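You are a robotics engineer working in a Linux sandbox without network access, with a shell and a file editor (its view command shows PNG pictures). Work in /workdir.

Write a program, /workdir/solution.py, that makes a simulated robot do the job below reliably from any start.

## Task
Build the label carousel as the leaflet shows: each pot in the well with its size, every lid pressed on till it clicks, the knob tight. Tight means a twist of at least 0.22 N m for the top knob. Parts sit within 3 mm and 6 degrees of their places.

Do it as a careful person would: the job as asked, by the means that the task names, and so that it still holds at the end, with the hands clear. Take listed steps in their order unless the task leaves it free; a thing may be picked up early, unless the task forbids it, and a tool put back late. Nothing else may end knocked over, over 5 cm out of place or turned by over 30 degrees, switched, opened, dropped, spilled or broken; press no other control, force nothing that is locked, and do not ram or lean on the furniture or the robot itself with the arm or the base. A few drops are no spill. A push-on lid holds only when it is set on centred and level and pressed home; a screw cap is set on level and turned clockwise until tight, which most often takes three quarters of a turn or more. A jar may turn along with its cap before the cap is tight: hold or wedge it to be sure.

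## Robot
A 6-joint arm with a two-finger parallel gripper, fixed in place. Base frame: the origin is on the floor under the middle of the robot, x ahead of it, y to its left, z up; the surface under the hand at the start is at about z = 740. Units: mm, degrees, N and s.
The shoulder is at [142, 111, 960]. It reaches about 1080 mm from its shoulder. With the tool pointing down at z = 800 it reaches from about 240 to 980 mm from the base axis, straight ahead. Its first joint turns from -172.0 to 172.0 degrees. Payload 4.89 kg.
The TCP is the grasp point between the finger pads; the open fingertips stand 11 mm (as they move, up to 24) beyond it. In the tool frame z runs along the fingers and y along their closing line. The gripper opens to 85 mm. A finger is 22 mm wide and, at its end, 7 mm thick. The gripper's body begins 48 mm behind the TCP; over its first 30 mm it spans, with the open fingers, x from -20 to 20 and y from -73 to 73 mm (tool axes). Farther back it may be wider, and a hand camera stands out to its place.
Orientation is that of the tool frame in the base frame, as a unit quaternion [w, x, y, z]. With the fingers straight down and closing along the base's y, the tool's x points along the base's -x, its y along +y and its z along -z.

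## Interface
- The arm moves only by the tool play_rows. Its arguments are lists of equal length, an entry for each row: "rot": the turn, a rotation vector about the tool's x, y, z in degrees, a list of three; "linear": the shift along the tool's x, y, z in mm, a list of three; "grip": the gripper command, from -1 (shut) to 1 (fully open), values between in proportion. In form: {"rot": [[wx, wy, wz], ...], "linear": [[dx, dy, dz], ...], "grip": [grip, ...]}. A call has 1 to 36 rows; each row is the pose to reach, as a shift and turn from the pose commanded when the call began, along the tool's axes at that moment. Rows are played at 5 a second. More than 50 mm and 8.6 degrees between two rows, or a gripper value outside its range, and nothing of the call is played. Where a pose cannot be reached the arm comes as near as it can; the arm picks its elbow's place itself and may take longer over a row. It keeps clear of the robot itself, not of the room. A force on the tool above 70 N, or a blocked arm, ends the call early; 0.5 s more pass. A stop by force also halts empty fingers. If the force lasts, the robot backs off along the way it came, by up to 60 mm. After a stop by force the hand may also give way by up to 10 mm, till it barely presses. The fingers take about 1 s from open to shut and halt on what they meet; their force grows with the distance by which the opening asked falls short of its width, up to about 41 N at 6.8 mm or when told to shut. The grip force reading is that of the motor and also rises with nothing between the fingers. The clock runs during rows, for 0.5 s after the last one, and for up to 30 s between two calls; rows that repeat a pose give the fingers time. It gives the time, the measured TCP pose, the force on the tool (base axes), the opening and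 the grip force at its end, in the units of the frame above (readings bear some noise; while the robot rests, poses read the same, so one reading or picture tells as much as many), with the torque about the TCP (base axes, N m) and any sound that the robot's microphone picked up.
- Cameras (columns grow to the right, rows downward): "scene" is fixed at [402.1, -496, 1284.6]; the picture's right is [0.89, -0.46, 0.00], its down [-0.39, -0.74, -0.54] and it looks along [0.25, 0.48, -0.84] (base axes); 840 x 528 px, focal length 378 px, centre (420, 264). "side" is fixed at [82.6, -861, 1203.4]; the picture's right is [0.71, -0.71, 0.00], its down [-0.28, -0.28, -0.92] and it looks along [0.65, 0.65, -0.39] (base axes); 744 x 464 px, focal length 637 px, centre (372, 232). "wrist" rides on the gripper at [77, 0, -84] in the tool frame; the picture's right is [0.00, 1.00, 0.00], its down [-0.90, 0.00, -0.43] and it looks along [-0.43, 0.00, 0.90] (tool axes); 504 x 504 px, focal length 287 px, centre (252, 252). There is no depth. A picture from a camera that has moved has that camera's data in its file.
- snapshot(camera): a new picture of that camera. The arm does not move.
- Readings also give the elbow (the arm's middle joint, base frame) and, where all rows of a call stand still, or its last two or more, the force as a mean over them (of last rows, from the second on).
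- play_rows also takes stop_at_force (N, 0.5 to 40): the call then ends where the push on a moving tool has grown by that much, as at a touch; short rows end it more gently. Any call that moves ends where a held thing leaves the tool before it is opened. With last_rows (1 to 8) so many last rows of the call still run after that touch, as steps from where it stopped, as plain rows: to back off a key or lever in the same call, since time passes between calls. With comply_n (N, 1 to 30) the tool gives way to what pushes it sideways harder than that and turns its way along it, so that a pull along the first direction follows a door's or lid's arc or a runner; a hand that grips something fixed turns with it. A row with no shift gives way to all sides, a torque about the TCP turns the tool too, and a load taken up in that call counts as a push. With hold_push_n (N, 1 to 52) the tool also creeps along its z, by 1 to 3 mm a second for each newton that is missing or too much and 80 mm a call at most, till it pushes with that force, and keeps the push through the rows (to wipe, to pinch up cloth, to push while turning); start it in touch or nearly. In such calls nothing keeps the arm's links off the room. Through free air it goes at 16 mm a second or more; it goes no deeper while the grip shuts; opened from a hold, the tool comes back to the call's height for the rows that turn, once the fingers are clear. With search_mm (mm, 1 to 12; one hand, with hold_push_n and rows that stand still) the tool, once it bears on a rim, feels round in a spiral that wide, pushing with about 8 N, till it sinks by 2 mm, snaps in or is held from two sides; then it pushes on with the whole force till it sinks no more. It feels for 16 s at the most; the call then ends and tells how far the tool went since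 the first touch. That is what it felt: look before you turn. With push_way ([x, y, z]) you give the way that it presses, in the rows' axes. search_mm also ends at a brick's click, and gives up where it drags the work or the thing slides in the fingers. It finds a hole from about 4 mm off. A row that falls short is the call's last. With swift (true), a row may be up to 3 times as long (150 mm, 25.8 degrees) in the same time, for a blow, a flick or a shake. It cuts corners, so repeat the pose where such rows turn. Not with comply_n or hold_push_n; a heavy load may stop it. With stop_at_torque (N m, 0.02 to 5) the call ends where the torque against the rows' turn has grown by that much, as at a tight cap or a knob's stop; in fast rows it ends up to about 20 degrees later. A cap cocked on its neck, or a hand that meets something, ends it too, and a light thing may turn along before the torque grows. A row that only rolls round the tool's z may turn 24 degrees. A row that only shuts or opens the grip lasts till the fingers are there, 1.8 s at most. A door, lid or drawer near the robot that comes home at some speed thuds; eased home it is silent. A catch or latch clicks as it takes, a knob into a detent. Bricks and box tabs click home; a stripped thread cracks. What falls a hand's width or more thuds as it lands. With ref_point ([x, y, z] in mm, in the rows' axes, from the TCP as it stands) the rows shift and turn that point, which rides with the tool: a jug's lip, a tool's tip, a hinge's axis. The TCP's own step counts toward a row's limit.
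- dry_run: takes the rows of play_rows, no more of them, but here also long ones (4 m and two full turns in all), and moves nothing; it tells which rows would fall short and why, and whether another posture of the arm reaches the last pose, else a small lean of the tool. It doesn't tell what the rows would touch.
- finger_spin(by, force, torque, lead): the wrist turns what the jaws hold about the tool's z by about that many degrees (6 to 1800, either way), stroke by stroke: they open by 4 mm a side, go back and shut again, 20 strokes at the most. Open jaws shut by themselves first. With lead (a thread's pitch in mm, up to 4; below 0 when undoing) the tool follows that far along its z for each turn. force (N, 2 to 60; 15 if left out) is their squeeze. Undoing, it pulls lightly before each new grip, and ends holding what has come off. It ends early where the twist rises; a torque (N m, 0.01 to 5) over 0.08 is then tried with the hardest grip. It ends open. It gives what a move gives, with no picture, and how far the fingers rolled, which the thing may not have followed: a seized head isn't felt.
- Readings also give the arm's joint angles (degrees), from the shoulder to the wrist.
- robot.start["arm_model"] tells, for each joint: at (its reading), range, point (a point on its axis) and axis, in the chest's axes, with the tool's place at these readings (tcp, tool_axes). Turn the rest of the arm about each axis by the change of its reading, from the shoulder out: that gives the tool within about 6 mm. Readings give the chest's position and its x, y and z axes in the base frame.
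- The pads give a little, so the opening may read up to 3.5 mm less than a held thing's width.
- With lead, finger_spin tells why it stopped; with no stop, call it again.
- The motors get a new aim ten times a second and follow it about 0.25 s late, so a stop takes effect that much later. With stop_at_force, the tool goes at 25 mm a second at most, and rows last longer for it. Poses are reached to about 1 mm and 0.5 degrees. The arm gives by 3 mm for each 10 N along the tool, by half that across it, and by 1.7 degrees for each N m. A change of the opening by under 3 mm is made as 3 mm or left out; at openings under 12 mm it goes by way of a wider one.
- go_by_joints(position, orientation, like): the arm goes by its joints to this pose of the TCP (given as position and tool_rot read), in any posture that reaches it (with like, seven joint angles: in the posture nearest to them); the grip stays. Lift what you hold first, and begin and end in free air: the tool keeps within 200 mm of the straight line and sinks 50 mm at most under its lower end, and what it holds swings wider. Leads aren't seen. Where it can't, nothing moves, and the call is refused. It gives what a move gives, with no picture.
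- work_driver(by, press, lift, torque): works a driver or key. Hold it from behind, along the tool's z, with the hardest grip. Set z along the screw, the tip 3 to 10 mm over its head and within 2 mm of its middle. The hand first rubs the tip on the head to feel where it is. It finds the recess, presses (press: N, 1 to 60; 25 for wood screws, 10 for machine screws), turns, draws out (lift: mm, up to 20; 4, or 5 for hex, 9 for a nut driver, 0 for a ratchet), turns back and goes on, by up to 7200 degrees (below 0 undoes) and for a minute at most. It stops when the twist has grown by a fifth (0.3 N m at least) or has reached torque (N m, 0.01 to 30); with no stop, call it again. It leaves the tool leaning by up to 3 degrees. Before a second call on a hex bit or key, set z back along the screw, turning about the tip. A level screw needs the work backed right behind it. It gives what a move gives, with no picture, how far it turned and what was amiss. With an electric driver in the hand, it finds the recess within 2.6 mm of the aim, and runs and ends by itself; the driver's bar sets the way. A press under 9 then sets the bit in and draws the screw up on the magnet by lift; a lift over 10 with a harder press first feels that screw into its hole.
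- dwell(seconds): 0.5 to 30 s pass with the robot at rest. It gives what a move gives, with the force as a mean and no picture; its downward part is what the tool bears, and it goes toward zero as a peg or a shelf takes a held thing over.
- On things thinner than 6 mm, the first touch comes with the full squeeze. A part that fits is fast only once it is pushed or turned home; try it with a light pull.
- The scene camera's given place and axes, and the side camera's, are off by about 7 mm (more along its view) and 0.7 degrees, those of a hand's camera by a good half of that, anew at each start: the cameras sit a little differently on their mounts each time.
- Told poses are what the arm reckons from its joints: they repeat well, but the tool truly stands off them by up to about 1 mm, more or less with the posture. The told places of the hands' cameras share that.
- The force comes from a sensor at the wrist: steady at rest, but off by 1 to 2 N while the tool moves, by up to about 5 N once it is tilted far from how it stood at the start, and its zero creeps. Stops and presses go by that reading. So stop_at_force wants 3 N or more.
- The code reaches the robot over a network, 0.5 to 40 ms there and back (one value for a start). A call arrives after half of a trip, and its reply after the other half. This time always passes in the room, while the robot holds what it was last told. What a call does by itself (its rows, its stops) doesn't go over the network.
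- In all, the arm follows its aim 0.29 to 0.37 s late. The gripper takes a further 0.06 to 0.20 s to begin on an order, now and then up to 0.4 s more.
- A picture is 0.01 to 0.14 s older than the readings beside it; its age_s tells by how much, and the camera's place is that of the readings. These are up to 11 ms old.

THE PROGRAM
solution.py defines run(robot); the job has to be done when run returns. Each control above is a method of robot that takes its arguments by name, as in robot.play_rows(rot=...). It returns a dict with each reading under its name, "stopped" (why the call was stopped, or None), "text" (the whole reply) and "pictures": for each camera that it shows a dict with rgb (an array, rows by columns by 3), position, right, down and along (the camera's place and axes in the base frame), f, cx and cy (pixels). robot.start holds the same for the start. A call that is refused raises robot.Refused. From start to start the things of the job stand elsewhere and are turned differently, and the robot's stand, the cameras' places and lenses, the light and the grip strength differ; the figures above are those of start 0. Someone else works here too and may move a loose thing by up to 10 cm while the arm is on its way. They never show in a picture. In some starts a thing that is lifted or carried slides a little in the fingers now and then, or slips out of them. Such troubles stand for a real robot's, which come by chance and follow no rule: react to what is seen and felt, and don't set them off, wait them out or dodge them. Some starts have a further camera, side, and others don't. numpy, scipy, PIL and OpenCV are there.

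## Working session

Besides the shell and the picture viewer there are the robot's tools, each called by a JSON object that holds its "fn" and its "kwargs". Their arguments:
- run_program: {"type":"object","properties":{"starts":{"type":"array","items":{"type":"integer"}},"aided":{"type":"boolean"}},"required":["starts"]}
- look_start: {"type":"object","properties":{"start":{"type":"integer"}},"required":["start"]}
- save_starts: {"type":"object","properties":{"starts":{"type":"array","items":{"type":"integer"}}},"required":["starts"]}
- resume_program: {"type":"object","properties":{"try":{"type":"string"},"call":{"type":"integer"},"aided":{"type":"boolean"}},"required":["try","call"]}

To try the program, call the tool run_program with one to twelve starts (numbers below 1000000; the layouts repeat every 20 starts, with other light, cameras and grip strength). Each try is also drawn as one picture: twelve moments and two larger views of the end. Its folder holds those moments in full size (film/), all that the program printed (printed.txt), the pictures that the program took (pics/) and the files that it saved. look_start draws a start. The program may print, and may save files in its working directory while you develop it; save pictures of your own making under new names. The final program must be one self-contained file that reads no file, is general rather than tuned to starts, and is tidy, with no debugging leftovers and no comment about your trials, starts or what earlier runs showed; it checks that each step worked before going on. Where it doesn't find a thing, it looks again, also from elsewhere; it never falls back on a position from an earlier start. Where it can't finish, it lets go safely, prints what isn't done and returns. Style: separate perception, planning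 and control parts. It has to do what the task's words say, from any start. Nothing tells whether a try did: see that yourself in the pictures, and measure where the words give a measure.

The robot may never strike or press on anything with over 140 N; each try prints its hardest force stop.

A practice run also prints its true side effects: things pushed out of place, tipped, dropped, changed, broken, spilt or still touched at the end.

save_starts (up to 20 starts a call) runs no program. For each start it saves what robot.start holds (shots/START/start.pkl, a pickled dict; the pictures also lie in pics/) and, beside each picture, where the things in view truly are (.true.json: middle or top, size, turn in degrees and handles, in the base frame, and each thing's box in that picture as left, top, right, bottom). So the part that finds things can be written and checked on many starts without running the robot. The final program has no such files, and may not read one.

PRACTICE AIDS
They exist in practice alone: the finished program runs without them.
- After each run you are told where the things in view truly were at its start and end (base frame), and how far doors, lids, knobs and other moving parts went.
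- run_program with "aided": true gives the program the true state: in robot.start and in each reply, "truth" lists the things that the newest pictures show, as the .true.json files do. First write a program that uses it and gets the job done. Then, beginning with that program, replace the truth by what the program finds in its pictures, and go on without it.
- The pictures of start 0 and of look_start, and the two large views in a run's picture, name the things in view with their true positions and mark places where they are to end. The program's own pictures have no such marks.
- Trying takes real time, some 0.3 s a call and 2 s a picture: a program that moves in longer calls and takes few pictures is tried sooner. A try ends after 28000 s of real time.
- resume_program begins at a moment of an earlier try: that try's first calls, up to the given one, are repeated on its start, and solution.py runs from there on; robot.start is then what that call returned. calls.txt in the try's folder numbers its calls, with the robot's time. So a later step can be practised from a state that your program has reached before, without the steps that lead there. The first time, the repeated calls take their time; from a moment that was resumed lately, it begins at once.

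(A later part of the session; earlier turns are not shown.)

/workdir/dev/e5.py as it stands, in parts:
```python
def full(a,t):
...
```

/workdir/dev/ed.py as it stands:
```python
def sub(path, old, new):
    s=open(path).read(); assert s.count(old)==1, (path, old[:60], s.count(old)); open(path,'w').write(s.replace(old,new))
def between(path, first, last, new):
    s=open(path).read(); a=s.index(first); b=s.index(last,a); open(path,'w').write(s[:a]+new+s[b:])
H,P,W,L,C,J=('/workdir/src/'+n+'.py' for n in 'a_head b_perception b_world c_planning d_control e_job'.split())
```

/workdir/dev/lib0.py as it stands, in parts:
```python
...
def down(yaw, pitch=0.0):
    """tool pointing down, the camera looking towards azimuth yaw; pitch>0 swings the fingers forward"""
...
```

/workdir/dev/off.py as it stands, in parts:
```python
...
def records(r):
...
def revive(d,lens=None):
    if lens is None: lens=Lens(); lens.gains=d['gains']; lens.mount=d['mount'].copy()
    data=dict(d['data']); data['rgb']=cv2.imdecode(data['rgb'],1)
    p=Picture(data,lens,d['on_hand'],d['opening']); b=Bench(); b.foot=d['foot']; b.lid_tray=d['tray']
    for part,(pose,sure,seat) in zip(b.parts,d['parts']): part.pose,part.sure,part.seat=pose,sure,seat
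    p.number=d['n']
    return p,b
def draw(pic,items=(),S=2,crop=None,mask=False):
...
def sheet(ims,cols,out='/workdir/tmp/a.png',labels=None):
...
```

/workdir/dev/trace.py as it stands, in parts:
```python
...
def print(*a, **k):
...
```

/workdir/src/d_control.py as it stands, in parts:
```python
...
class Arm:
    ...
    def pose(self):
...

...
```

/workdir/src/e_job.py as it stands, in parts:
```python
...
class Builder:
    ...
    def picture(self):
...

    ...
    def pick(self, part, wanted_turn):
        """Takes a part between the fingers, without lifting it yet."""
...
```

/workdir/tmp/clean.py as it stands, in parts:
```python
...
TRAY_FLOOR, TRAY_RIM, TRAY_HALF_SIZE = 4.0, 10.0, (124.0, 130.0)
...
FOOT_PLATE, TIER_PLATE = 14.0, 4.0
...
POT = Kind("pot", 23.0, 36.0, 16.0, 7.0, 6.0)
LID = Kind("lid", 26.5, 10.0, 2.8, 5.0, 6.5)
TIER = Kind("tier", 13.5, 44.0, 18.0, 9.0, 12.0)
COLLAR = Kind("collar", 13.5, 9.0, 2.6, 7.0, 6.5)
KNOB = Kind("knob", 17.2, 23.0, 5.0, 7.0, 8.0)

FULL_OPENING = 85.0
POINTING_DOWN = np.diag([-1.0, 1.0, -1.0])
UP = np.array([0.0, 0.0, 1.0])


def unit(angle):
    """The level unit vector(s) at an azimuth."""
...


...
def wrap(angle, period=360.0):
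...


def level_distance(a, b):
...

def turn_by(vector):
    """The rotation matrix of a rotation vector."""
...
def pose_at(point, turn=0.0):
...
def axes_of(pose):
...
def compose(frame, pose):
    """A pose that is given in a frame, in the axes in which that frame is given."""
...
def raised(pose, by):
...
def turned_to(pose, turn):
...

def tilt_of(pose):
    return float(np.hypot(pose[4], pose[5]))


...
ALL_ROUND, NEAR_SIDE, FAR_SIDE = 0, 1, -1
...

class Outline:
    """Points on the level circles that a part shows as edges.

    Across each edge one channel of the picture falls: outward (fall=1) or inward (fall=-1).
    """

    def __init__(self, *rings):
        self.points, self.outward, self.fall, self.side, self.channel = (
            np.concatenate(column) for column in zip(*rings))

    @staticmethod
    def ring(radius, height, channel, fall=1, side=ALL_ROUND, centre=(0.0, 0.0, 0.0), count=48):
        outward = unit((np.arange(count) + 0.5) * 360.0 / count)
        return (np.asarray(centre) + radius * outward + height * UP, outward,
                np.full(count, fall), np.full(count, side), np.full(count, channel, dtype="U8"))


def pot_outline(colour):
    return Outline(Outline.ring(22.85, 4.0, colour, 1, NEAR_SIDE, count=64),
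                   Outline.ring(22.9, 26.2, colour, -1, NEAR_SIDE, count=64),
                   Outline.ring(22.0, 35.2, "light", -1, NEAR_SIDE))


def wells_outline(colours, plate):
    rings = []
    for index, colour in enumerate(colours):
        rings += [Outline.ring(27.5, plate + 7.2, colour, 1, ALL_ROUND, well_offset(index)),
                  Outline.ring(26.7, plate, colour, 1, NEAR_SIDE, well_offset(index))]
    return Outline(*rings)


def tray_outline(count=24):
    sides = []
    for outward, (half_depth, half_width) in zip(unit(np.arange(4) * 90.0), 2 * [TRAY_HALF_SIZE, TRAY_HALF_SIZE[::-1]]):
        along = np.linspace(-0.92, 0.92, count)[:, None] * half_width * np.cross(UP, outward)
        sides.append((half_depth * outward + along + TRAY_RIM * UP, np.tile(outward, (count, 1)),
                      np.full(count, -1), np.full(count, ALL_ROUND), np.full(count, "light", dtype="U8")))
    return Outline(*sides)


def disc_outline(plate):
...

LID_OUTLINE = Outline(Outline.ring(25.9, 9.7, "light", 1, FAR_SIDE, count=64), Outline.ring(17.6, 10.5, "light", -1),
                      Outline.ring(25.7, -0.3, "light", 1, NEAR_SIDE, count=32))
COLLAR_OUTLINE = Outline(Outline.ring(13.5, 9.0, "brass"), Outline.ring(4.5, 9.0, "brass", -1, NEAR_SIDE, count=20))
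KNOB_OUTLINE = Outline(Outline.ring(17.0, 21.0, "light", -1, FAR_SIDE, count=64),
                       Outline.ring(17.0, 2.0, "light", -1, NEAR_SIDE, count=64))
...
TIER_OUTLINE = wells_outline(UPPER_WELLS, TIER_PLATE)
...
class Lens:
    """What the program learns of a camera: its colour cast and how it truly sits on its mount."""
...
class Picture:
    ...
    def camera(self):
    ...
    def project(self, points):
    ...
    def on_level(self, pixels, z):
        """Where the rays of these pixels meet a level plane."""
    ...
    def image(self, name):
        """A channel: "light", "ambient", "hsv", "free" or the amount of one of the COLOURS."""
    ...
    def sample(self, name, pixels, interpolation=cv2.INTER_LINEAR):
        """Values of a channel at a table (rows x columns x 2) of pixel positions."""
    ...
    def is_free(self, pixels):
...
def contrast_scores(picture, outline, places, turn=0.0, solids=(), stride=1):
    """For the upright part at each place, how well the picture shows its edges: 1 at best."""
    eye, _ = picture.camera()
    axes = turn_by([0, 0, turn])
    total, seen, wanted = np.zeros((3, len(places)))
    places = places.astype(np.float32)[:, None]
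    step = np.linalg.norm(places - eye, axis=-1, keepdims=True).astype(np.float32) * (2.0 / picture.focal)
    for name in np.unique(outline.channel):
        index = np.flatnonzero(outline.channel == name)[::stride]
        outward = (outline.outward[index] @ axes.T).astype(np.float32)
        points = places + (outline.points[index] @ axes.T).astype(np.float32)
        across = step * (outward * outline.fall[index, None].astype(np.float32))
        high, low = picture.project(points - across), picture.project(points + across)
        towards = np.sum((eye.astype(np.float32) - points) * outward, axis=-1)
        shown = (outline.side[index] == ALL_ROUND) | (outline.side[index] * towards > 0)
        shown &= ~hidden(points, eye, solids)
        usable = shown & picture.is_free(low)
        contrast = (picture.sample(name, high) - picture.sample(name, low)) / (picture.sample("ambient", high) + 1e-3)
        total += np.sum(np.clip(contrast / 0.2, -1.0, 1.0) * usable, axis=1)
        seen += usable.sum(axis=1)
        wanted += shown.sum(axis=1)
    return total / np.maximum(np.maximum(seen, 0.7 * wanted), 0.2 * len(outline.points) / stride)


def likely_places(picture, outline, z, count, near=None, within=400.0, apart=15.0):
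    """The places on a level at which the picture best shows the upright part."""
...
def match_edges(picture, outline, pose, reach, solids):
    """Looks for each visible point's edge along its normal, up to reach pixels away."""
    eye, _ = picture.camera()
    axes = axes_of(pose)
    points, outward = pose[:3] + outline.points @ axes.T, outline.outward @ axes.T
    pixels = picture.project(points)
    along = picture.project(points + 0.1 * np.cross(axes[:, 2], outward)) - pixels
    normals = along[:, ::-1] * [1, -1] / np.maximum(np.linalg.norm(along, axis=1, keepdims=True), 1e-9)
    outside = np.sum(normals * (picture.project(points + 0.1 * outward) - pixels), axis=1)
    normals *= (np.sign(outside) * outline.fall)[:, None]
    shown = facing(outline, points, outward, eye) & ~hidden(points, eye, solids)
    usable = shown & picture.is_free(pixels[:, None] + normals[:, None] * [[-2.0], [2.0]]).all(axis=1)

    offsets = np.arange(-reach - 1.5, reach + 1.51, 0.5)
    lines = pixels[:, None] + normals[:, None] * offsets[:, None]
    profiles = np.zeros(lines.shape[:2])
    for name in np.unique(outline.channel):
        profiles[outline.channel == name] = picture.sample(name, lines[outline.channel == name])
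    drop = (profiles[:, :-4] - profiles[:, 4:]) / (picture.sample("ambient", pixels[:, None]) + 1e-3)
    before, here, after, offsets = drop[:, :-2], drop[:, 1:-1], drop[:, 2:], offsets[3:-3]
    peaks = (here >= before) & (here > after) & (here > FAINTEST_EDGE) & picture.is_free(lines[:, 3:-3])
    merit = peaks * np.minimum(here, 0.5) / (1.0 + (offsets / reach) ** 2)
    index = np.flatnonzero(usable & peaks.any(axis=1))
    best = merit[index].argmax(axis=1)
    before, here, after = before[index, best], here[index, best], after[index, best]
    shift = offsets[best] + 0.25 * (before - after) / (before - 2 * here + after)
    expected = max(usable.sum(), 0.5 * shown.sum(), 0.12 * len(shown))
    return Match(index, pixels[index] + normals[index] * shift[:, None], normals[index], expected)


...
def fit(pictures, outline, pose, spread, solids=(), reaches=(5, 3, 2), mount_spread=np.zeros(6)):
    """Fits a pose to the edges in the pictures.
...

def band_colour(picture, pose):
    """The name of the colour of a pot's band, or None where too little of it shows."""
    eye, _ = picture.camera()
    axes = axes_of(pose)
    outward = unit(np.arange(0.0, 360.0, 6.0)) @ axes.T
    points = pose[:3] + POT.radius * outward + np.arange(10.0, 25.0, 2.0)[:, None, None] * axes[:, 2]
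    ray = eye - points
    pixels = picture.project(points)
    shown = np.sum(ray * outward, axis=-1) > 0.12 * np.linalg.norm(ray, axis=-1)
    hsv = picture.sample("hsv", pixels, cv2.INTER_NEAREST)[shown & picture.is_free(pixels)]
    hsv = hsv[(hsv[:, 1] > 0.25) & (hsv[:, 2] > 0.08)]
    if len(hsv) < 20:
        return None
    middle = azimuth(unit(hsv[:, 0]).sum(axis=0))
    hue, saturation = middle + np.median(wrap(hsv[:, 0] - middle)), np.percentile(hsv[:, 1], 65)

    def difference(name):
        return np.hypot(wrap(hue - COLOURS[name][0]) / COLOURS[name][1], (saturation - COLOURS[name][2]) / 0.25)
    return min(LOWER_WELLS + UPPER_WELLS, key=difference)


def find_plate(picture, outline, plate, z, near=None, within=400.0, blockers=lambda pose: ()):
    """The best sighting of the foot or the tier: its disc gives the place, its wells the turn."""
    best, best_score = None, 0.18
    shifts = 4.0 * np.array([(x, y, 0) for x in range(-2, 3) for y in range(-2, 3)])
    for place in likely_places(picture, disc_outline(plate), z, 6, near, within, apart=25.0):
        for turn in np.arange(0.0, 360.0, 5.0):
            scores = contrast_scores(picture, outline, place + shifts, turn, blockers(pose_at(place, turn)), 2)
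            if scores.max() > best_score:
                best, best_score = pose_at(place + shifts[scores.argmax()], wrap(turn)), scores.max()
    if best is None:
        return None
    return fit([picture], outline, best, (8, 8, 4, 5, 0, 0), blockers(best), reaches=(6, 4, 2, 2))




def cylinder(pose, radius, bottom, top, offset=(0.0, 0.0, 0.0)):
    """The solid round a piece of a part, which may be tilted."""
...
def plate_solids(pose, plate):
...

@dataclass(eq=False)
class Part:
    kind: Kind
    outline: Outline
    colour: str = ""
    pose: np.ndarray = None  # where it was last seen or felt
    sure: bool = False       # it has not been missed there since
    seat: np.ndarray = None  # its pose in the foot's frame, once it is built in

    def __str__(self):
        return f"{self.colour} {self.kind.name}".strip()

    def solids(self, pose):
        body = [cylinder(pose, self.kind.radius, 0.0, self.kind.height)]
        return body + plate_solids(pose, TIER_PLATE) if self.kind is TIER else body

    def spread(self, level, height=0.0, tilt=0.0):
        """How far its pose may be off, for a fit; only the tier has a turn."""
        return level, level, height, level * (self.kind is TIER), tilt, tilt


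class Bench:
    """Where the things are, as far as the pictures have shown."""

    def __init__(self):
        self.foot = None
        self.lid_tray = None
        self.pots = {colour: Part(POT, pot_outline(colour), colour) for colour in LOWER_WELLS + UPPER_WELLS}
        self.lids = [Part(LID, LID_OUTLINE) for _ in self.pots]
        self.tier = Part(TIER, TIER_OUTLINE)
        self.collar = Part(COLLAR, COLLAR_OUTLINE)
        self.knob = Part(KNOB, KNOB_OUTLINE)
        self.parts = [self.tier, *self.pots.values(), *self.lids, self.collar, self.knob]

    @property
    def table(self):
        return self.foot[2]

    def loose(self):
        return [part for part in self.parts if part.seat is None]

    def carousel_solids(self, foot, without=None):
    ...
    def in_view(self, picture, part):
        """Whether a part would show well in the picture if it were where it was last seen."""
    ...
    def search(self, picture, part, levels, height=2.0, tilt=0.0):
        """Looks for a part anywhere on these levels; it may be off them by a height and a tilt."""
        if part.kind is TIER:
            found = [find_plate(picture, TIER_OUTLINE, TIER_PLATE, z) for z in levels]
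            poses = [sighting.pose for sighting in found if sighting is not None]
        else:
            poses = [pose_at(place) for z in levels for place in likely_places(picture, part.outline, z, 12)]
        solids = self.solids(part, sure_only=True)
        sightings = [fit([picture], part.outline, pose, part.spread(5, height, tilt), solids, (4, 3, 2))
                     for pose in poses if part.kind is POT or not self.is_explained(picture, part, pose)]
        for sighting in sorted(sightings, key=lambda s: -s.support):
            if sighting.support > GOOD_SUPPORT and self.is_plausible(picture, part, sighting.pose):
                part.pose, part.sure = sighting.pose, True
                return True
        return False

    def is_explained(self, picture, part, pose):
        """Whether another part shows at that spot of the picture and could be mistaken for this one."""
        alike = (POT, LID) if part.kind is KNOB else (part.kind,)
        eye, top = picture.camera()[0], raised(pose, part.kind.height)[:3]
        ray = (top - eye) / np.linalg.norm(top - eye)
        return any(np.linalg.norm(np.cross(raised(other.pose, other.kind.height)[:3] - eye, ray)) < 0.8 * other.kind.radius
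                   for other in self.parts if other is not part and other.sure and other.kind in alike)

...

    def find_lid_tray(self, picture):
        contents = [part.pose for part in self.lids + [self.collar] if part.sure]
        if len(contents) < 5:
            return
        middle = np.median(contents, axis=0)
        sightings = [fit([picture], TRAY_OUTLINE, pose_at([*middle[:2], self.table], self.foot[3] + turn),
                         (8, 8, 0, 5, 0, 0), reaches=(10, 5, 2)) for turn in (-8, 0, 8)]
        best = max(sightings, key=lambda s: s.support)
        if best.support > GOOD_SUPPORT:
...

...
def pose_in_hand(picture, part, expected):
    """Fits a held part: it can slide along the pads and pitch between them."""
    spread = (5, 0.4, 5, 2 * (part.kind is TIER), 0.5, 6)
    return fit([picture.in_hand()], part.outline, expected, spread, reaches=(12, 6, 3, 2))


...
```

View /workdir/start0/pics/000_side.png

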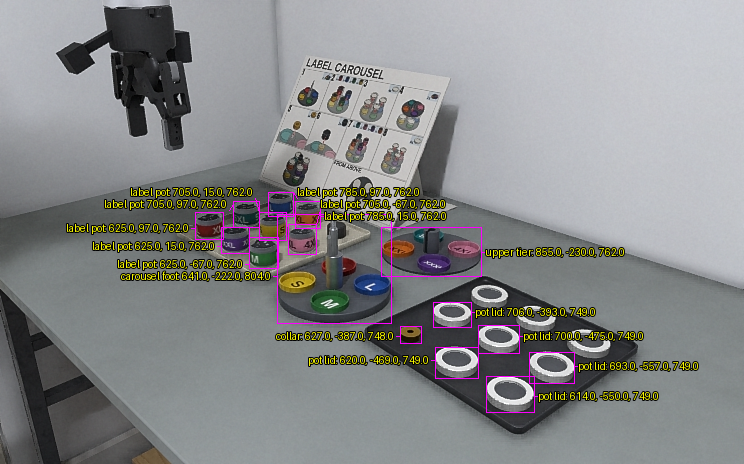

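View /workdir/runs/018_start26/film.png

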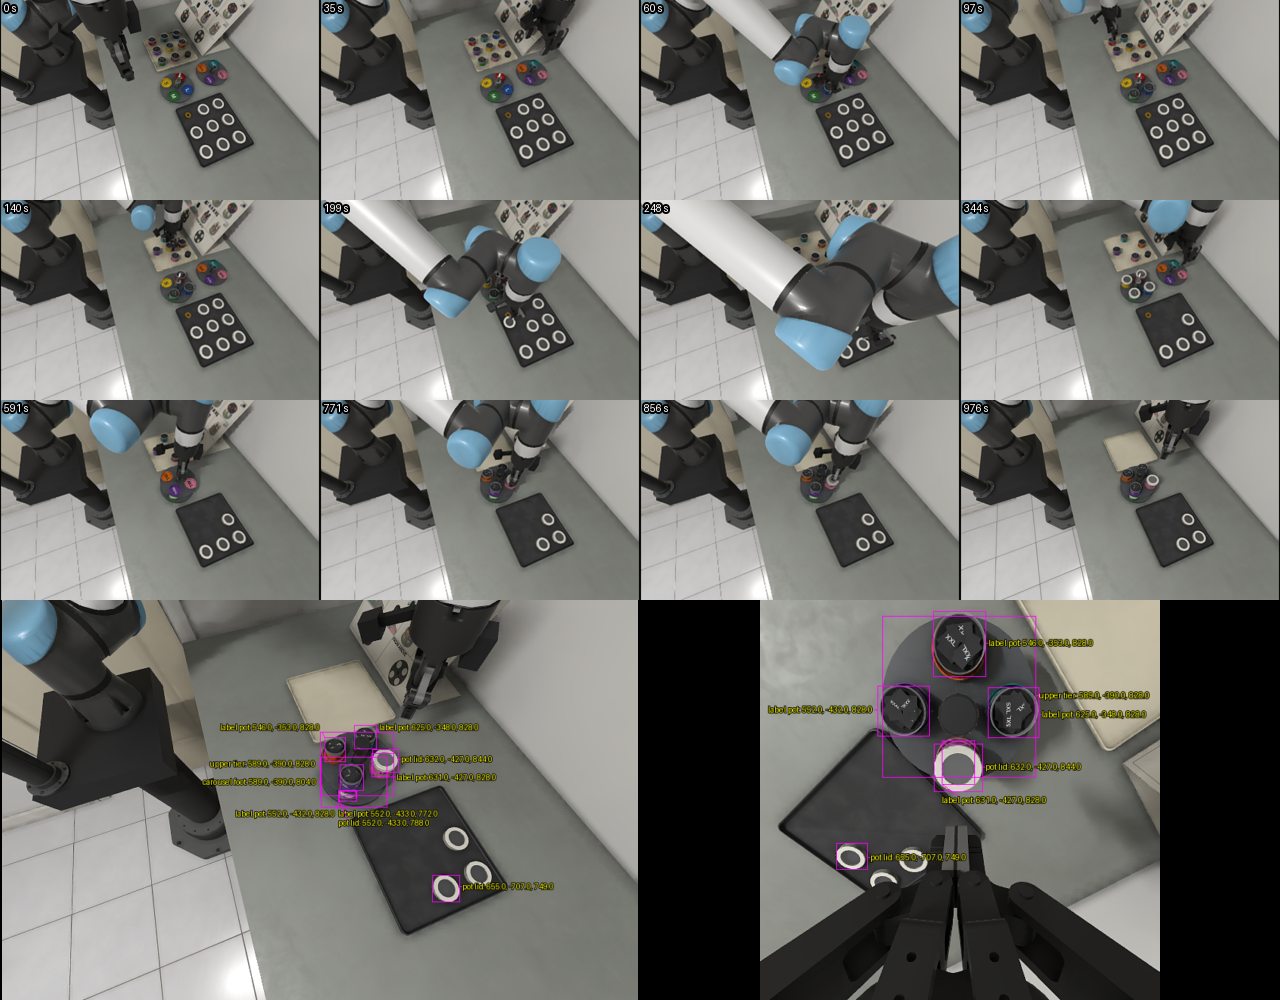

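```bash
cd /workdir && cat > tmp/hand.py <<'E'
exec(open('/workdir/dev/off.py').read())
fs=sorted(glob.glob('shots/*/start.pkl')); ims=[]
for f in fs:
    d=pickle.load(open(f,'rb'))
    for cam in ('side','scene'):
        if cam not in d['pictures']: continue
        p=Picture(d['pictures'][cam],Lens())
        w,x,y,z=d['tool_rot']; R=Rotation.from_quat([x,y,z,w]).as_matrix()@POINTING_DOWN; o=np.array(d['position'])
        e=p.camera()[0]-o; side=abs(e@R[:,1])/np.linalg.norm(e)
        c=p.project((o+R@[0,0,90])[None])[0]
        if side>0.85 and 60<c[0]<p.size[0]-60 and c[1]>30: ims.append((side,f,cam,p,R,o,c))
ims.sort(key=lambda t:-t[0]); out=[]
for side,f,cam,p,R,o,c in ims[:3]:
    S=4; im=cv2.resize(p.raw,None,fx=S,fy=S,interpolation=cv2.INTER_CUBIC).copy(); im=(255*(im/255.)**0.6).astype(np.uint8)
    for x in range(-100,101,20):
        for z in range(-20,200,20):
            q=(p.project((o+R@[x,0,z])[None])[0]+.5)*S; cv2.circle(im,(int(q[0]),int(q[1])),2,(255,0,0) if x==0 or z==0 or z==100 else (0,255,0),-1)
    out.append(np.ascontiguousarray(im[max(0,int((c[1]-100)*S)):int((c[1]+100)*S),max(0,int((c[0]-85)*S)):int((c[0]+85)*S)])); print(side,f,cam)
sheet(out,3)
E
python tmp/hand.py
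```

```text
0.9703972460837313 shots/10/start.pkl scene
0.9693362326352524 shots/11/start.pkl side
0.9081130778275043 shots/14/start.pkl side
```

View /workdir/tmp/a.png

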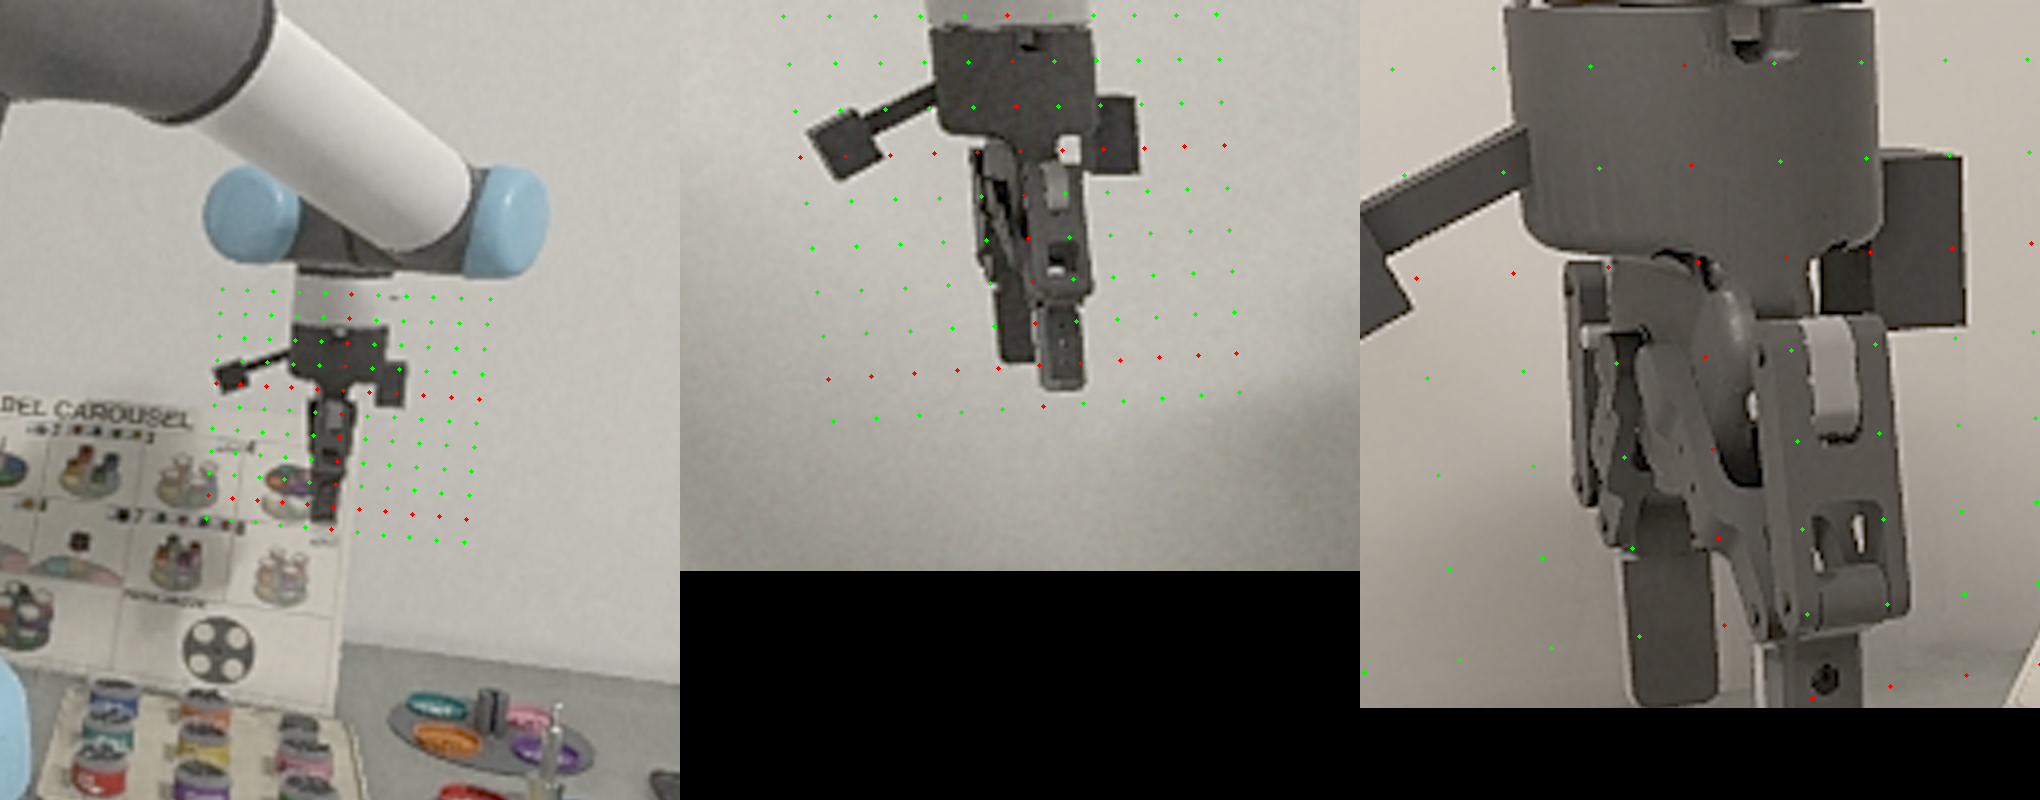

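```bash
cd /workdir && cat > tmp/mouth.py <<'E'
exec(open('/workdir/dev/off.py').read())
def stats(p,pose):
    eye=p.camera()[0]; top=pose[:3]+36*UP; ray=(eye-top)/np.linalg.norm(eye-top)
    a=unit(np.arange(0,360,15.)); pts=top+np.array([4,8,12,16.])[:,None,None]*a
    px=p.project(pts)
    if p.is_free(px).mean()<0.9: return None
    v=p.sample('light',px)
    o=a[(a@ray)>0.5*np.hypot(*ray[:2])]
    ring=p.project(top+40*a[None]); f=p.is_free(ring)
    wall=p.sample('light',p.project(top+23*o[None]-np.array([3,5,7.])[:,None,None]*UP))
    return [ray[2],np.linalg.norm(eye-top),np.percentile(v,25),np.median(v),np.percentile(v,95),np.median(wall),np.median(p.sample('light',ring)[f])]
up=[]
for d in sorted(glob.glob('runs/017_*'))+sorted(glob.glob('runs/015_*')):
    R=records(d)
    for n in [n for n in R if R[n]['gains'] is not None][:40:2]:
        p,b=revive(R[n])
        for q in b.pots.values():
            if q.sure and q.seat is None and q.pose is not None and R[n]['held']!=b.parts.index(q) and b.in_view(p,q):
                s=stats(p,q.pose)
                if s: up.append(s)
up=np.array(up); np.save('tmp/up.npy',up)
print(len(up)); pc=[0,1,5,50,95,99,100]
for name,v in dict(cos=up[:,0],q25=up[:,2],med=up[:,3],hi=up[:,4],q25_wall=up[:,2]/up[:,5],spread=up[:,4]/up[:,2]).items(): print(name,np.percentile(v,pc))
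for d,c,ns in (('runs/018_start26','pink',(300,303,305,307,309,311,313)),('runs/018_start28','pink',(290,293,295,297,301,303)),('runs/018_start23','purple',range(346,400))):
    R=records(d)
    for n in ns:
        if n in R:
            p,b=revive(R[n]); q=b.pots[c]; s=stats(p,q.pose)
            if s: print(d,n,np.array(s),round(s[2]/s[5],2),round(s[4]/s[2],2))
E
python tmp/mouth.py
```

```text
416
cos [0.55 0.55 0.61 0.75 0.89 0.93 0.95]
q25 [0.08 0.09 0.11 0.18 0.21 0.22 0.46]
med [0.1  0.11 0.12 0.19 0.22 0.23 0.57]
hi [0.2  0.25 0.34 0.47 0.6  0.68 0.76]
q25_wall [0.26 0.28 0.33 0.52 0.62 0.64 3.06]
spread [1.2  1.61 1.94 2.69 4.33 5.54 6.1 ]
runs/018_start26 300 [  0.85 142.05   0.31   0.32   0.34   0.33   0.42] 0.96 1.1
runs/018_start26 303 [  0.75 114.66   0.3    0.31   0.42   0.29   0.34] 1.03 1.4
runs/018_start26 307 [  0.75 116.82   0.29   0.3    0.31   0.28   0.2 ] 1.05 1.07
runs/018_start28 290 [  0.84 143.21   0.29   0.3    0.33   0.31   0.42] 0.96 1.13
runs/018_start28 293 [  0.74 116.39   0.31   0.31   0.47   0.3    0.41] 1.01 1.51
runs/018_start28 297 [  0.74 118.98   0.34   0.34   0.39   0.32   0.26] 1.06 1.15
runs/018_start23 346 [  0.97 249.38   0.36   0.36   0.36   0.32   0.53] 1.11 1.02
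runs/018_start23 350 [  0.86 136.94   0.32   0.33   0.35   0.37   0.45] 0.88 1.09
runs/018_start23 353 [  0.76 108.94   0.36   0.37   0.5    0.41   0.46] 0.87 1.39
runs/018_start23 360 [  0.76 108.81   0.38   0.39   0.49   0.43   0.28] 0.9 1.28
runs/018_start23 367 [  0.77 108.22   0.37   0.38   0.45   0.41   0.29] 0.9 1.2
runs/018_start23 379 [  0.82 337.64   0.39   0.4    0.4    0.28   0.24] 1.39 1.02
runs/018_start23 381 [  0.86 227.29   0.33   0.33   0.33   0.33   0.19] 1.0 1.02
runs/018_start23 383 [  0.86 135.94   0.35   0.35   0.36   0.39   0.21] 0.9 1.02
runs/018_start23 385 [  0.86 136.76   0.42   0.43   0.46   0.47   0.23] 0.9 1.09
runs/018_start23 388 [  0.77 108.57   0.37   0.37   0.4    0.4    0.18] 0.92 1.1
runs/018_start23 390 [  0.85 192.42   0.25   0.26   0.27   0.25   0.25] 1.0 1.08
runs/018_start23 392 [  0.77 111.06   0.35   0.35   0.37   0.39   0.23] 0.89 1.07
runs/018_start23 399 [  0.84 158.2    0.36   0.36   0.37   0.4    0.27] 0.9 1.03
```

```bash
cd /workdir && cat > tmp/z.py <<'E'
exec(open('/workdir/dev/off.py').read())
ims=[]
def around(d,ns,pt):
    R=records(d)
    for n in ns:
        p,b=revive(R[n]); c=p.project(np.array([pt],float))[0]; r=55*p.focal/np.linalg.norm(p.camera()[0]-pt)
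        if not(r<c[0]<504-r and r<c[1]<504-r) or not p.is_free(c[None,None])[0,0]: continue
        ims.append(cv2.resize(p.raw[int(c[1]-r):int(c[1]+r),int(c[0]-r):int(c[0]+r)],(300,300),interpolation=cv2.INTER_CUBIC).copy()); lab.append(f'{d[-2:]}:{n}')
lab=[]
R=records('runs/018_start21'); p,b=revive(R[183]); lid=p.on_level(np.array([[707-504,232.]]),745)[0]; print(lid)
around('runs/018_start21',[n for n in R if 180<n<230],lid); ims=ims[:6]; lab=lab[:6]
R=records('runs/018_start25'); around('runs/018_start25',[n for n in R if 66<n<97],np.array([445,402,763.])); ims=ims[:12]; lab=lab[:12]
R=records('runs/018_start27'); around('runs/018_start27',[n for n in R if 80<n<112],np.array([188,458,767.])); ims=ims[:18]; lab=lab[:18]
sheet(ims,6,labels=lab)
E
python tmp/z.py
```

```text
[ 449.29 -431.36  745.  ]
```

View /workdir/tmp/a.png

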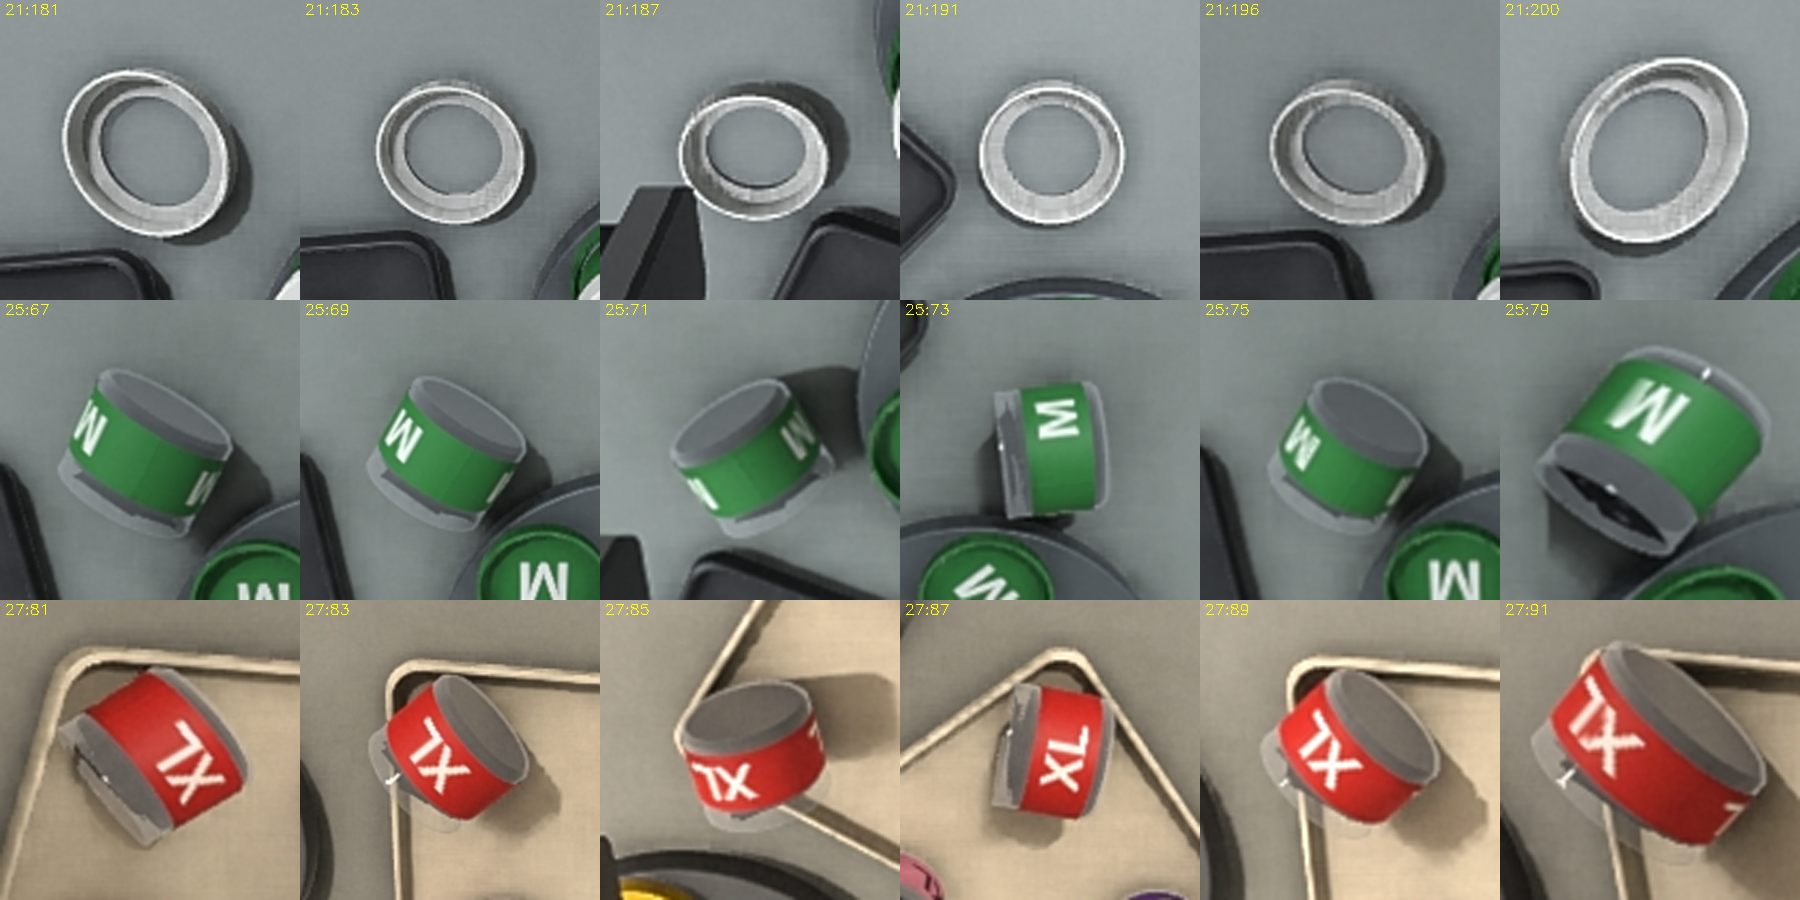

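```bash
cd /workdir && cp -r src tmp/src_v018 && cat > tmp/e1.py <<'E'
exec(open('dev/ed.py').read())
# ---------------- head
sub(H,'''FULL_OPENING = 85.0
''','''BAND_BOTTOM, BAND_TOP = 4.0, 26.2
# How far a part that has fallen is pitched from upright. Its pose is then that of the spot that it rests on;
# a pot on its side rests on the middle of its band, with its mouth towards -x.
UPRIGHT, ON_SIDE, UPSIDE_DOWN = 0.0, 90.0, 180.0

FULL_OPENING = 85.0
''')
sub(H,'''UP = np.array([0.0, 0.0, 1.0])
''','''AHEAD, UP = np.array([1.0, 0.0, 0.0]), np.array([0.0, 0.0, 1.0])
''')
sub(H,'''def tilt_of(pose):''','''def pitched(pose, by):
    return compose(pose, np.array([0.0, 0.0, 0.0, 0.0, 0.0, by]))


def tilt_of(pose):''')
# ---------------- perception
between(P,'class Outline:','def wells_outline','''class Outline:
    """Points on the edges that a part shows, each with the ways out of the part and along the edge.

    Across each edge one channel of the picture falls.
    """

    def __init__(self, *edges):
        self.points, self.outward, self.along, self.falling, self.side, self.channel = (
            np.concatenate(column) for column in zip(*edges))

    @staticmethod
    def edge(points, outward, axis, falling, side, channel):
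        outward, falling = np.broadcast_to(outward, points.shape), np.broadcast_to(falling, points.shape)
        return (points, outward, np.cross(axis, outward), falling,
                np.full(len(points), side), np.full(len(points), channel, dtype="U8"))

    @staticmethod
    def ring(radius, height, channel, fall=1, side=ALL_ROUND, centre=(0.0, 0.0, 0.0), count=48):
        """A level circle; the channel falls outward (fall=1) or inward (fall=-1)."""
        outward = unit((np.arange(count) + 0.5) * 360.0 / count)
        return Outline.edge(centre + radius * outward + height * UP, outward, UP, fall * outward, side, channel)


def pot_outlines(colour):
    def band(bottom, top):
        return (Outline.ring(22.85, bottom, colour, 1, NEAR_SIDE, count=64),
                Outline.ring(22.9, top, colour, -1, NEAR_SIDE, count=64))

    outward = np.roll(unit(np.arange(0.0, 360.0, 6.0)), 1, axis=1)
    lying_band = [Outline.edge(POT.radius * (UP + outward) + (BAND_TOP - BAND_BOTTOM) / 2 * way, outward, AHEAD, way,
                               NEAR_SIDE, colour) for way in (AHEAD, -AHEAD)]
    return {UPRIGHT: Outline(*band(BAND_BOTTOM, BAND_TOP), Outline.ring(22.0, 35.2, "light", -1, NEAR_SIDE)),
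            UPSIDE_DOWN: Outline(*band(POT.height - BAND_TOP, POT.height - BAND_BOTTOM)),
            ON_SIDE: Outline(*lying_band)}


''')
sub(P,'''        sides.append((half_depth * outward + along + TRAY_RIM * UP, np.tile(outward, (count, 1)),
                      np.full(count, -1), np.full(count, ALL_ROUND), np.full(count, "light", dtype="U8")))
''','''        sides.append(Outline.edge(half_depth * outward + along + TRAY_RIM * UP, outward, UP, -outward, ALL_ROUND, "light"))
''')
sub(P,'''LID_OUTLINE = Outline(Outline.ring(25.9, 9.7, "light", 1, FAR_SIDE, count=64), Outline.ring(17.6, 10.5, "light", -1),
                      Outline.ring(25.7, -0.3, "light", 1, NEAR_SIDE, count=32))
''','''LID_OUTLINES = {
    UPRIGHT: Outline(Outline.ring(25.9, 9.7, "light", 1, FAR_SIDE, count=64), Outline.ring(17.6, 10.5, "light", -1),
                     Outline.ring(25.7, -0.3, "light", 1, NEAR_SIDE, count=32)),
    UPSIDE_DOWN: Outline(Outline.ring(26.2, 10.0, "light"), Outline.ring(23.8, 10.0, "light", -1),
                         Outline.ring(17.6, 1.0, "light", -1, FAR_SIDE, count=96))}
''')
sub(P,'''        across = step * (outward * outline.fall[index, None].astype(np.float32))
''','''        across = step * (outline.falling[index] @ axes.T).astype(np.float32)
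''')
sub(P,'''    along = picture.project(points + 0.1 * np.cross(axes[:, 2], outward)) - pixels
    normals = along[:, ::-1] * [1, -1] / np.maximum(np.linalg.norm(along, axis=1, keepdims=True), 1e-9)
    outside = np.sum(normals * (picture.project(points + 0.1 * outward) - pixels), axis=1)
    normals *= (np.sign(outside) * outline.fall)[:, None]
''','''    along, falling = (picture.project(points + 0.1 * way @ axes.T) - pixels for way in (outline.along, outline.falling))
    normals = along[:, ::-1] * [1, -1] / np.maximum(np.linalg.norm(along, axis=1, keepdims=True), 1e-9)
    normals *= np.sign(np.sum(normals * falling, axis=1, keepdims=True))
''')
between(P,'def band_colour','    hsv = hsv[(hsv[:, 1]','''def on_pot_wall(picture, base, axes, heights):
    """Pixels of the side of a pot that is turned to the camera, as a column."""
    outward = unit(np.arange(0.0, 360.0, 6.0)) @ axes.T
    points = base + POT.radius * outward + heights[:, None, None] * axes[:, 2]
    ray, pixels = picture.camera()[0] - points, picture.project(points)
    shown = np.sum(ray * outward, axis=-1) > 0.12 * np.linalg.norm(ray, axis=-1)
    return pixels[shown & picture.is_free(pixels)][:, None]


def is_right_way_round(picture, base, axes):
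    """Whether the end of a pot that the camera sees is dark with labels if it is the mouth, and else plain."""
    ray = picture.camera()[0] - base - POT.height / 2 * axes[:, 2]
    towards = ray @ axes[:, 2] / np.linalg.norm(ray)
    rings = np.arange(4.0, 17.0, 4.0)[:, None, None] * (unit(np.arange(0.0, 360.0, 15.0)) @ axes.T)
    end = picture.project(base + POT.height * (towards > 0) * axes[:, 2] + rings)
    end, wall = end[picture.is_free(end)][:, None], on_pot_wall(picture, base, axes, np.arange(29.0, 34.0, 2.0))
    if abs(towards) < 0.25 or min(len(end), len(wall)) < 20:
        return False
    darkness = np.percentile(picture.sample("light", end), 25) / np.median(picture.sample("light", wall))
    is_right_way_round.last = darkness
    return (darkness < 0.75) == (towards > 0)


def band_colour(picture, base, axes):
    """The name of the colour of a pot's band, or None where too little of it shows."""
    pixels = on_pot_wall(picture, base, axes, np.arange(10.0, 25.0, 2.0))
    if len(pixels) == 0:
        return None
    hsv = picture.sample("hsv", pixels, cv2.INTER_NEAREST)[:, 0]
''')
between(P,'def find_plate','    return fit([picture], outline, best','''def best_turned(picture, outline, places, turns, blockers=lambda pose: ()):
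    """The pose near one of the places at which the picture best shows an outline that is not round, or None."""
    best, best_score = None, 0.18
    shifts = 4.0 * np.array([(x, y, 0) for x in range(-2, 3) for y in range(-2, 3)])
    for place in places:
        for turn in turns:
            scores = contrast_scores(picture, outline, place + shifts, turn, blockers(pose_at(place, turn)), 2)
            if scores.max() > best_score:
                best, best_score = pose_at(place + shifts[scores.argmax()], wrap(turn)), scores.max()
    return best


def likely_lying_poses(picture, outline, colour, z):
    """For each patch of a colour, the two opposite poses of a pot on its side that match it best."""
    coloured = (picture.image(colour) > 0.2 * picture.image("ambient")).astype(np.uint8)
    _, _, sizes, middles = cv2.connectedComponentsWithStats(cv2.morphologyEx(coloured, cv2.MORPH_CLOSE, np.ones((5, 5))))
    areas = sizes[1:, cv2.CC_STAT_AREA]
    places = picture.on_level(middles[1:][(areas > 150) & (areas > 0.1 * areas.max(initial=0))], z + 40.0) - 40.0 * UP
    poses = [best_turned(picture, outline, [place], np.arange(0.0, 180.0, 10.0)) for place in places]
    return [turned_to(pose, pose[3] + turn) for pose in poses if pose is not None for turn in (0.0, 180.0)]


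def find_plate(picture, outline, plate, z, near=None, within=400.0, blockers=lambda pose: ()):
    """The best sighting of the foot or the tier: its disc gives the place, its wells the turn."""
    places = likely_places(picture, disc_outline(plate), z, 6, near, within, apart=25.0)
    best = best_turned(picture, outline, places, np.arange(0.0, 360.0, 5.0), blockers)
    if best is None:
        return None
''')
# ---------------- world
between(W,'@dataclass(eq=False)','class Bench','''@dataclass(eq=False)
class Part:
    kind: Kind
    outlines: dict           # for each way in which it can rest
    colour: str = ""
    pose: np.ndarray = None  # where it was last seen or felt
    upset: float = UPRIGHT
    sure: bool = False       # it has not been missed there since
    seat: np.ndarray = None  # its pose in the foot's frame, once it is built in

    def __str__(self):
        return f"{self.colour} {self.kind.name}".strip()

    @property
    def outline(self):
        return self.outlines[self.upset]

    @property
    def height(self):
        return 2 * self.kind.radius if self.upset == ON_SIDE else self.kind.height

    @property
    def has_turn(self):
        return self.kind is TIER or self.upset == ON_SIDE

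    def own_frame(self, pose):
        """The middle of the part's own underside and its own axes, however it rests."""
        base = {UPRIGHT: 0.0 * UP, UPSIDE_DOWN: self.height * UP,
                ON_SIDE: (BAND_BOTTOM + BAND_TOP) / 2 * AHEAD + self.kind.radius * UP}[self.upset]
        return pose[:3] + axes_of(pose) @ base, axes_of(pose) @ turn_by([0, -self.upset, 0])

    def solids(self, pose):
        body = [cylinder(pose, self.kind.radius + 6.0 * (self.upset == ON_SIDE), 0.0, self.height)]
        return body + plate_solids(pose, TIER_PLATE) if self.kind is TIER else body

    def spread(self, level, height=0.0, tilt=0.0):
        """How far its pose may be off, for a fit."""
        return level, level, height, level * self.has_turn, tilt, tilt


''')
sub(W,'''Part(POT, pot_outline(colour), colour)''','''Part(POT, pot_outlines(colour), colour)''')
sub(W,'Part(LID, LID_OUTLINE)','Part(LID, LID_OUTLINES)')
sub(W,'Part(TIER, TIER_OUTLINE)','Part(TIER, {UPRIGHT: TIER_OUTLINE})')
sub(W,'Part(COLLAR, COLLAR_OUTLINE)','Part(COLLAR, {UPRIGHT: COLLAR_OUTLINE})')
sub(W,'Part(KNOB, KNOB_OUTLINE)','Part(KNOB, {UPRIGHT: KNOB_OUTLINE})')
sub(W,'''            poses = [sighting.pose for sighting in found if sighting is not None]
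''','''            poses = [sighting.pose for sighting in found if sighting is not None]
        elif part.upset == ON_SIDE:
            poses = [pose for z in levels for pose in likely_lying_poses(picture, part.outline, part.colour, z)]
''')
between(W,'    def is_explained','    def find_lid_tray','''    def search_fallen(self, picture, part):
        """Looks for a part that may rest on other things, tilted, on its side or upside down."""
        levels = self.table + np.array([2.0, 16.0, 28.0, 42.0, 54.0, 72.0, 84.0, 100.0, 112.0])
        for part.upset in part.outlines:
            if self.search(picture, part, levels, 7.0, 10.0):
                return True
        part.upset = UPRIGHT
        return False

    def is_explained(self, picture, part, pose):
        """Whether another part shows at that spot of the picture and could be mistaken for this one."""
        alike = (POT, LID) if part.kind in (LID, KNOB) else (part.kind,)
        eye, top = picture.camera()[0], raised(pose, part.height)[:3]
        ray = (top - eye) / np.linalg.norm(top - eye)
        return any(np.linalg.norm(np.cross(raised(other.pose, other.height)[:3] - eye, ray)) < 0.8 * other.kind.radius
                   for other in self.parts if other is not part and other.sure and other.kind in alike
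                   and other.pose[2] + other.height > top[2] - 4.0)

    def is_plausible(self, picture, part, pose):
        middle = raised(pose, part.height / 2)
        if any(level_distance(middle, solid) < solid.radius and solid.bottom < middle[2] < solid.top - 6.0
               for solid in self.carousel_solids(self.foot, part)) or pose[2] < self.table - 6.0:
            return False
        if part.kind is POT:
            frame = part.own_frame(pose)
            return band_colour(picture, *frame) == part.colour and is_right_way_round(picture, *frame)
        return not self.is_explained(picture, part, pose)

''')
sub(W,'''    spread = (5, 0.4, 5, 2 * (part.kind is TIER), 0.5, 6)''','''    spread = (5, 0.4, 5, 2 * part.has_turn, 0.5, 6)''')
E
python tmp/e1.py && sed -i 's/part.pose,part.sure,part.seat=pose,sure,seat/part.pose,part.sure,part.seat=pose,sure,seat; part.upset=d.get("upsets",[0.0]*19)[b.parts.index(part)]/' dev/off.py && cat > tmp/t7.py <<'E'
exec(open('/workdir/dev/off.py').read())
ims=[];lab=[]
def test(d,ns,pick,truth):
    R=records(d)
    for n in ns:
        if n not in R: continue
        p,b=revive(R[n]); q=pick(b); q.sure=False; q.seat=None
        c=p.project(np.array([truth],float))[0]; vis=20<c[0]<484 and 20<c[1]<484 and p.is_free(c[None,None])[0,0]
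        t=time.time(); ok=b.search_fallen(p,q); t=time.time()-t; s=''
        if ok:
            s=fit([p],q.outline,q.pose,q.spread(1),b.solids(q,True),(2,)).support
            if q.kind is POT: is_right_way_round(p,*q.own_frame(q.pose)); s=f'{s:.2f} dark {is_right_way_round.last:.2f}'
        print(d[-2:],n,'vis' if vis else '---',ok and (q.upset,q.pose),s,f'{t:.1f}s',flush=True)
        if vis:
            r=60*p.focal/np.linalg.norm(p.camera()[0]-truth)
            im=draw(p,[(q.outline,q.pose)] if ok else [],3,(max(c[0]-r,0),max(c[1]-r,0),c[0]+r,c[1]+r)); ims.append(cv2.resize(im,(250,250))); lab.append(f'{d[-2:]}:{n}')
def lost(b): return [l for l in b.lids if l.seat is None and not l.sure or l.seat is None and l.pose[1]>-400][0] if any(l.seat is None and (not l.sure or l.pose[1]>-400) for l in b.lids) else b.lids[0]
test('runs/018_start21',range(181,203),lost,np.array([449,-431,745.]))
test('runs/018_start25',range(67,90),lambda b:b.pots['green'],np.array([445,402,763.]))
test('runs/018_start27',range(81,100),lambda b:b.pots['red'],np.array([188,458,767.]))
test('runs/018_start26',(298,300),lambda b:b.pots['pink'],np.array([755,-471,760.]))
test('runs/018_start28',(286,288,290),lambda b:b.pots['pink'],np.array([371,811,760.]))
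sheet(ims,8,labels=lab)
E
python tmp/t7.py
```

```text
21 181 vis (180.0, array([ 449.91, -431.9 ,  740.4 ,    0.  ,   -2.57,   -1.54])) 0.9731543624161074 4.8s
21 183 vis (0.0, array([ 668.23, -565.78,  753.89,    0.  ,   -0.24,    0.58])) 0.8333333333333334 2.2s
21 185 --- False  3.7s
21 187 vis (0.0, array([ 675.7 , -563.24,  750.78,    0.  ,    0.88,    1.09])) 0.9690721649484536 2.3s
21 189 --- False  3.3s
21 191 vis (0.0, array([ 499.88, -369.6 ,  787.3 ,    0.  ,   -1.27,    0.71])) 0.9897959183673469 2.1s
21 194 --- False  3.4s
21 196 vis (0.0, array([ 560.72, -368.22,  799.96,    0.  ,    0.53,    4.3 ])) 0.7731958762886598 2.0s
21 198 --- (0.0, array([ 503.16, -348.79,  791.69,    0.  ,    2.51,    0.56])) 0.7017543859649122 1.6s
21 200 vis (0.0, array([ 679.3 , -574.43,  748.29,    0.  ,   -0.18,    1.19])) 1.0 2.0s
21 202 vis False  3.1s
25 67 vis (180.0, array([413.84, 452.18, 773.89,   0.  ,   8.65, -16.74])) 0.75 dark 0.95 3.1s
25 69 vis (90.0, array([444.66, 400.68, 739.18, 234.65,   0.34,   1.43])) 0.93 dark 0.82 3.7s
25 71 vis (90.0, array([443.37, 399.41, 741.34, 233.32,  -0.77,   1.32])) 0.89 dark 0.85 3.9s
25 73 vis False  3.8s
25 75 vis False  3.9s
25 77 --- False  3.4s
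25 79 vis (90.0, array([447.86, 398.98, 740.12, 234.38,  -2.91,  -5.95])) 0.91 dark 0.48 4.0s
25 81 --- False  2.8s
25 83 vis False  4.1s
25 85 --- False  2.8s
25 87 --- False  3.3s
25 89 --- False  3.0s
27 81 vis False  4.9s
27 83 vis False  5.4s
27 85 vis False  6.3s
27 87 vis False  5.3s
27 89 vis False  5.7s
27 91 vis False  5.5s
27 93 vis False  6.0s
27 95 --- (180.0, array([289.67, 683.44, 746.99,   0.  ,  10.69,   7.83])) 0.85 dark 1.24 4.3s
27 97 --- False  4.0s
27 99 --- False  3.6s
26 298 vis (180.0, array([ 751.98, -469.18,  741.44,    0.  ,    1.64,    0.78])) 0.93 dark 1.03 3.6s
26 300 vis (180.0, array([ 754.23, -470.27,  739.32,    0.  ,    0.9 ,    0.92])) 0.96 dark 0.79 3.3s
28 286 vis (180.0, array([371.38, 806.79, 740.74,   0.  ,  -0.98,  -0.09])) 0.92 dark 1.13 3.5s
28 288 vis (180.0, array([370.26, 807.74, 740.01,   0.  ,  -1.7 ,   0.69])) 0.94 dark 0.93 3.9s
28 290 vis (180.0, array([370.56, 810.77, 739.02,   0.  ,  -1.23,   0.4 ])) 0.92 dark 0.82 3.4s
```

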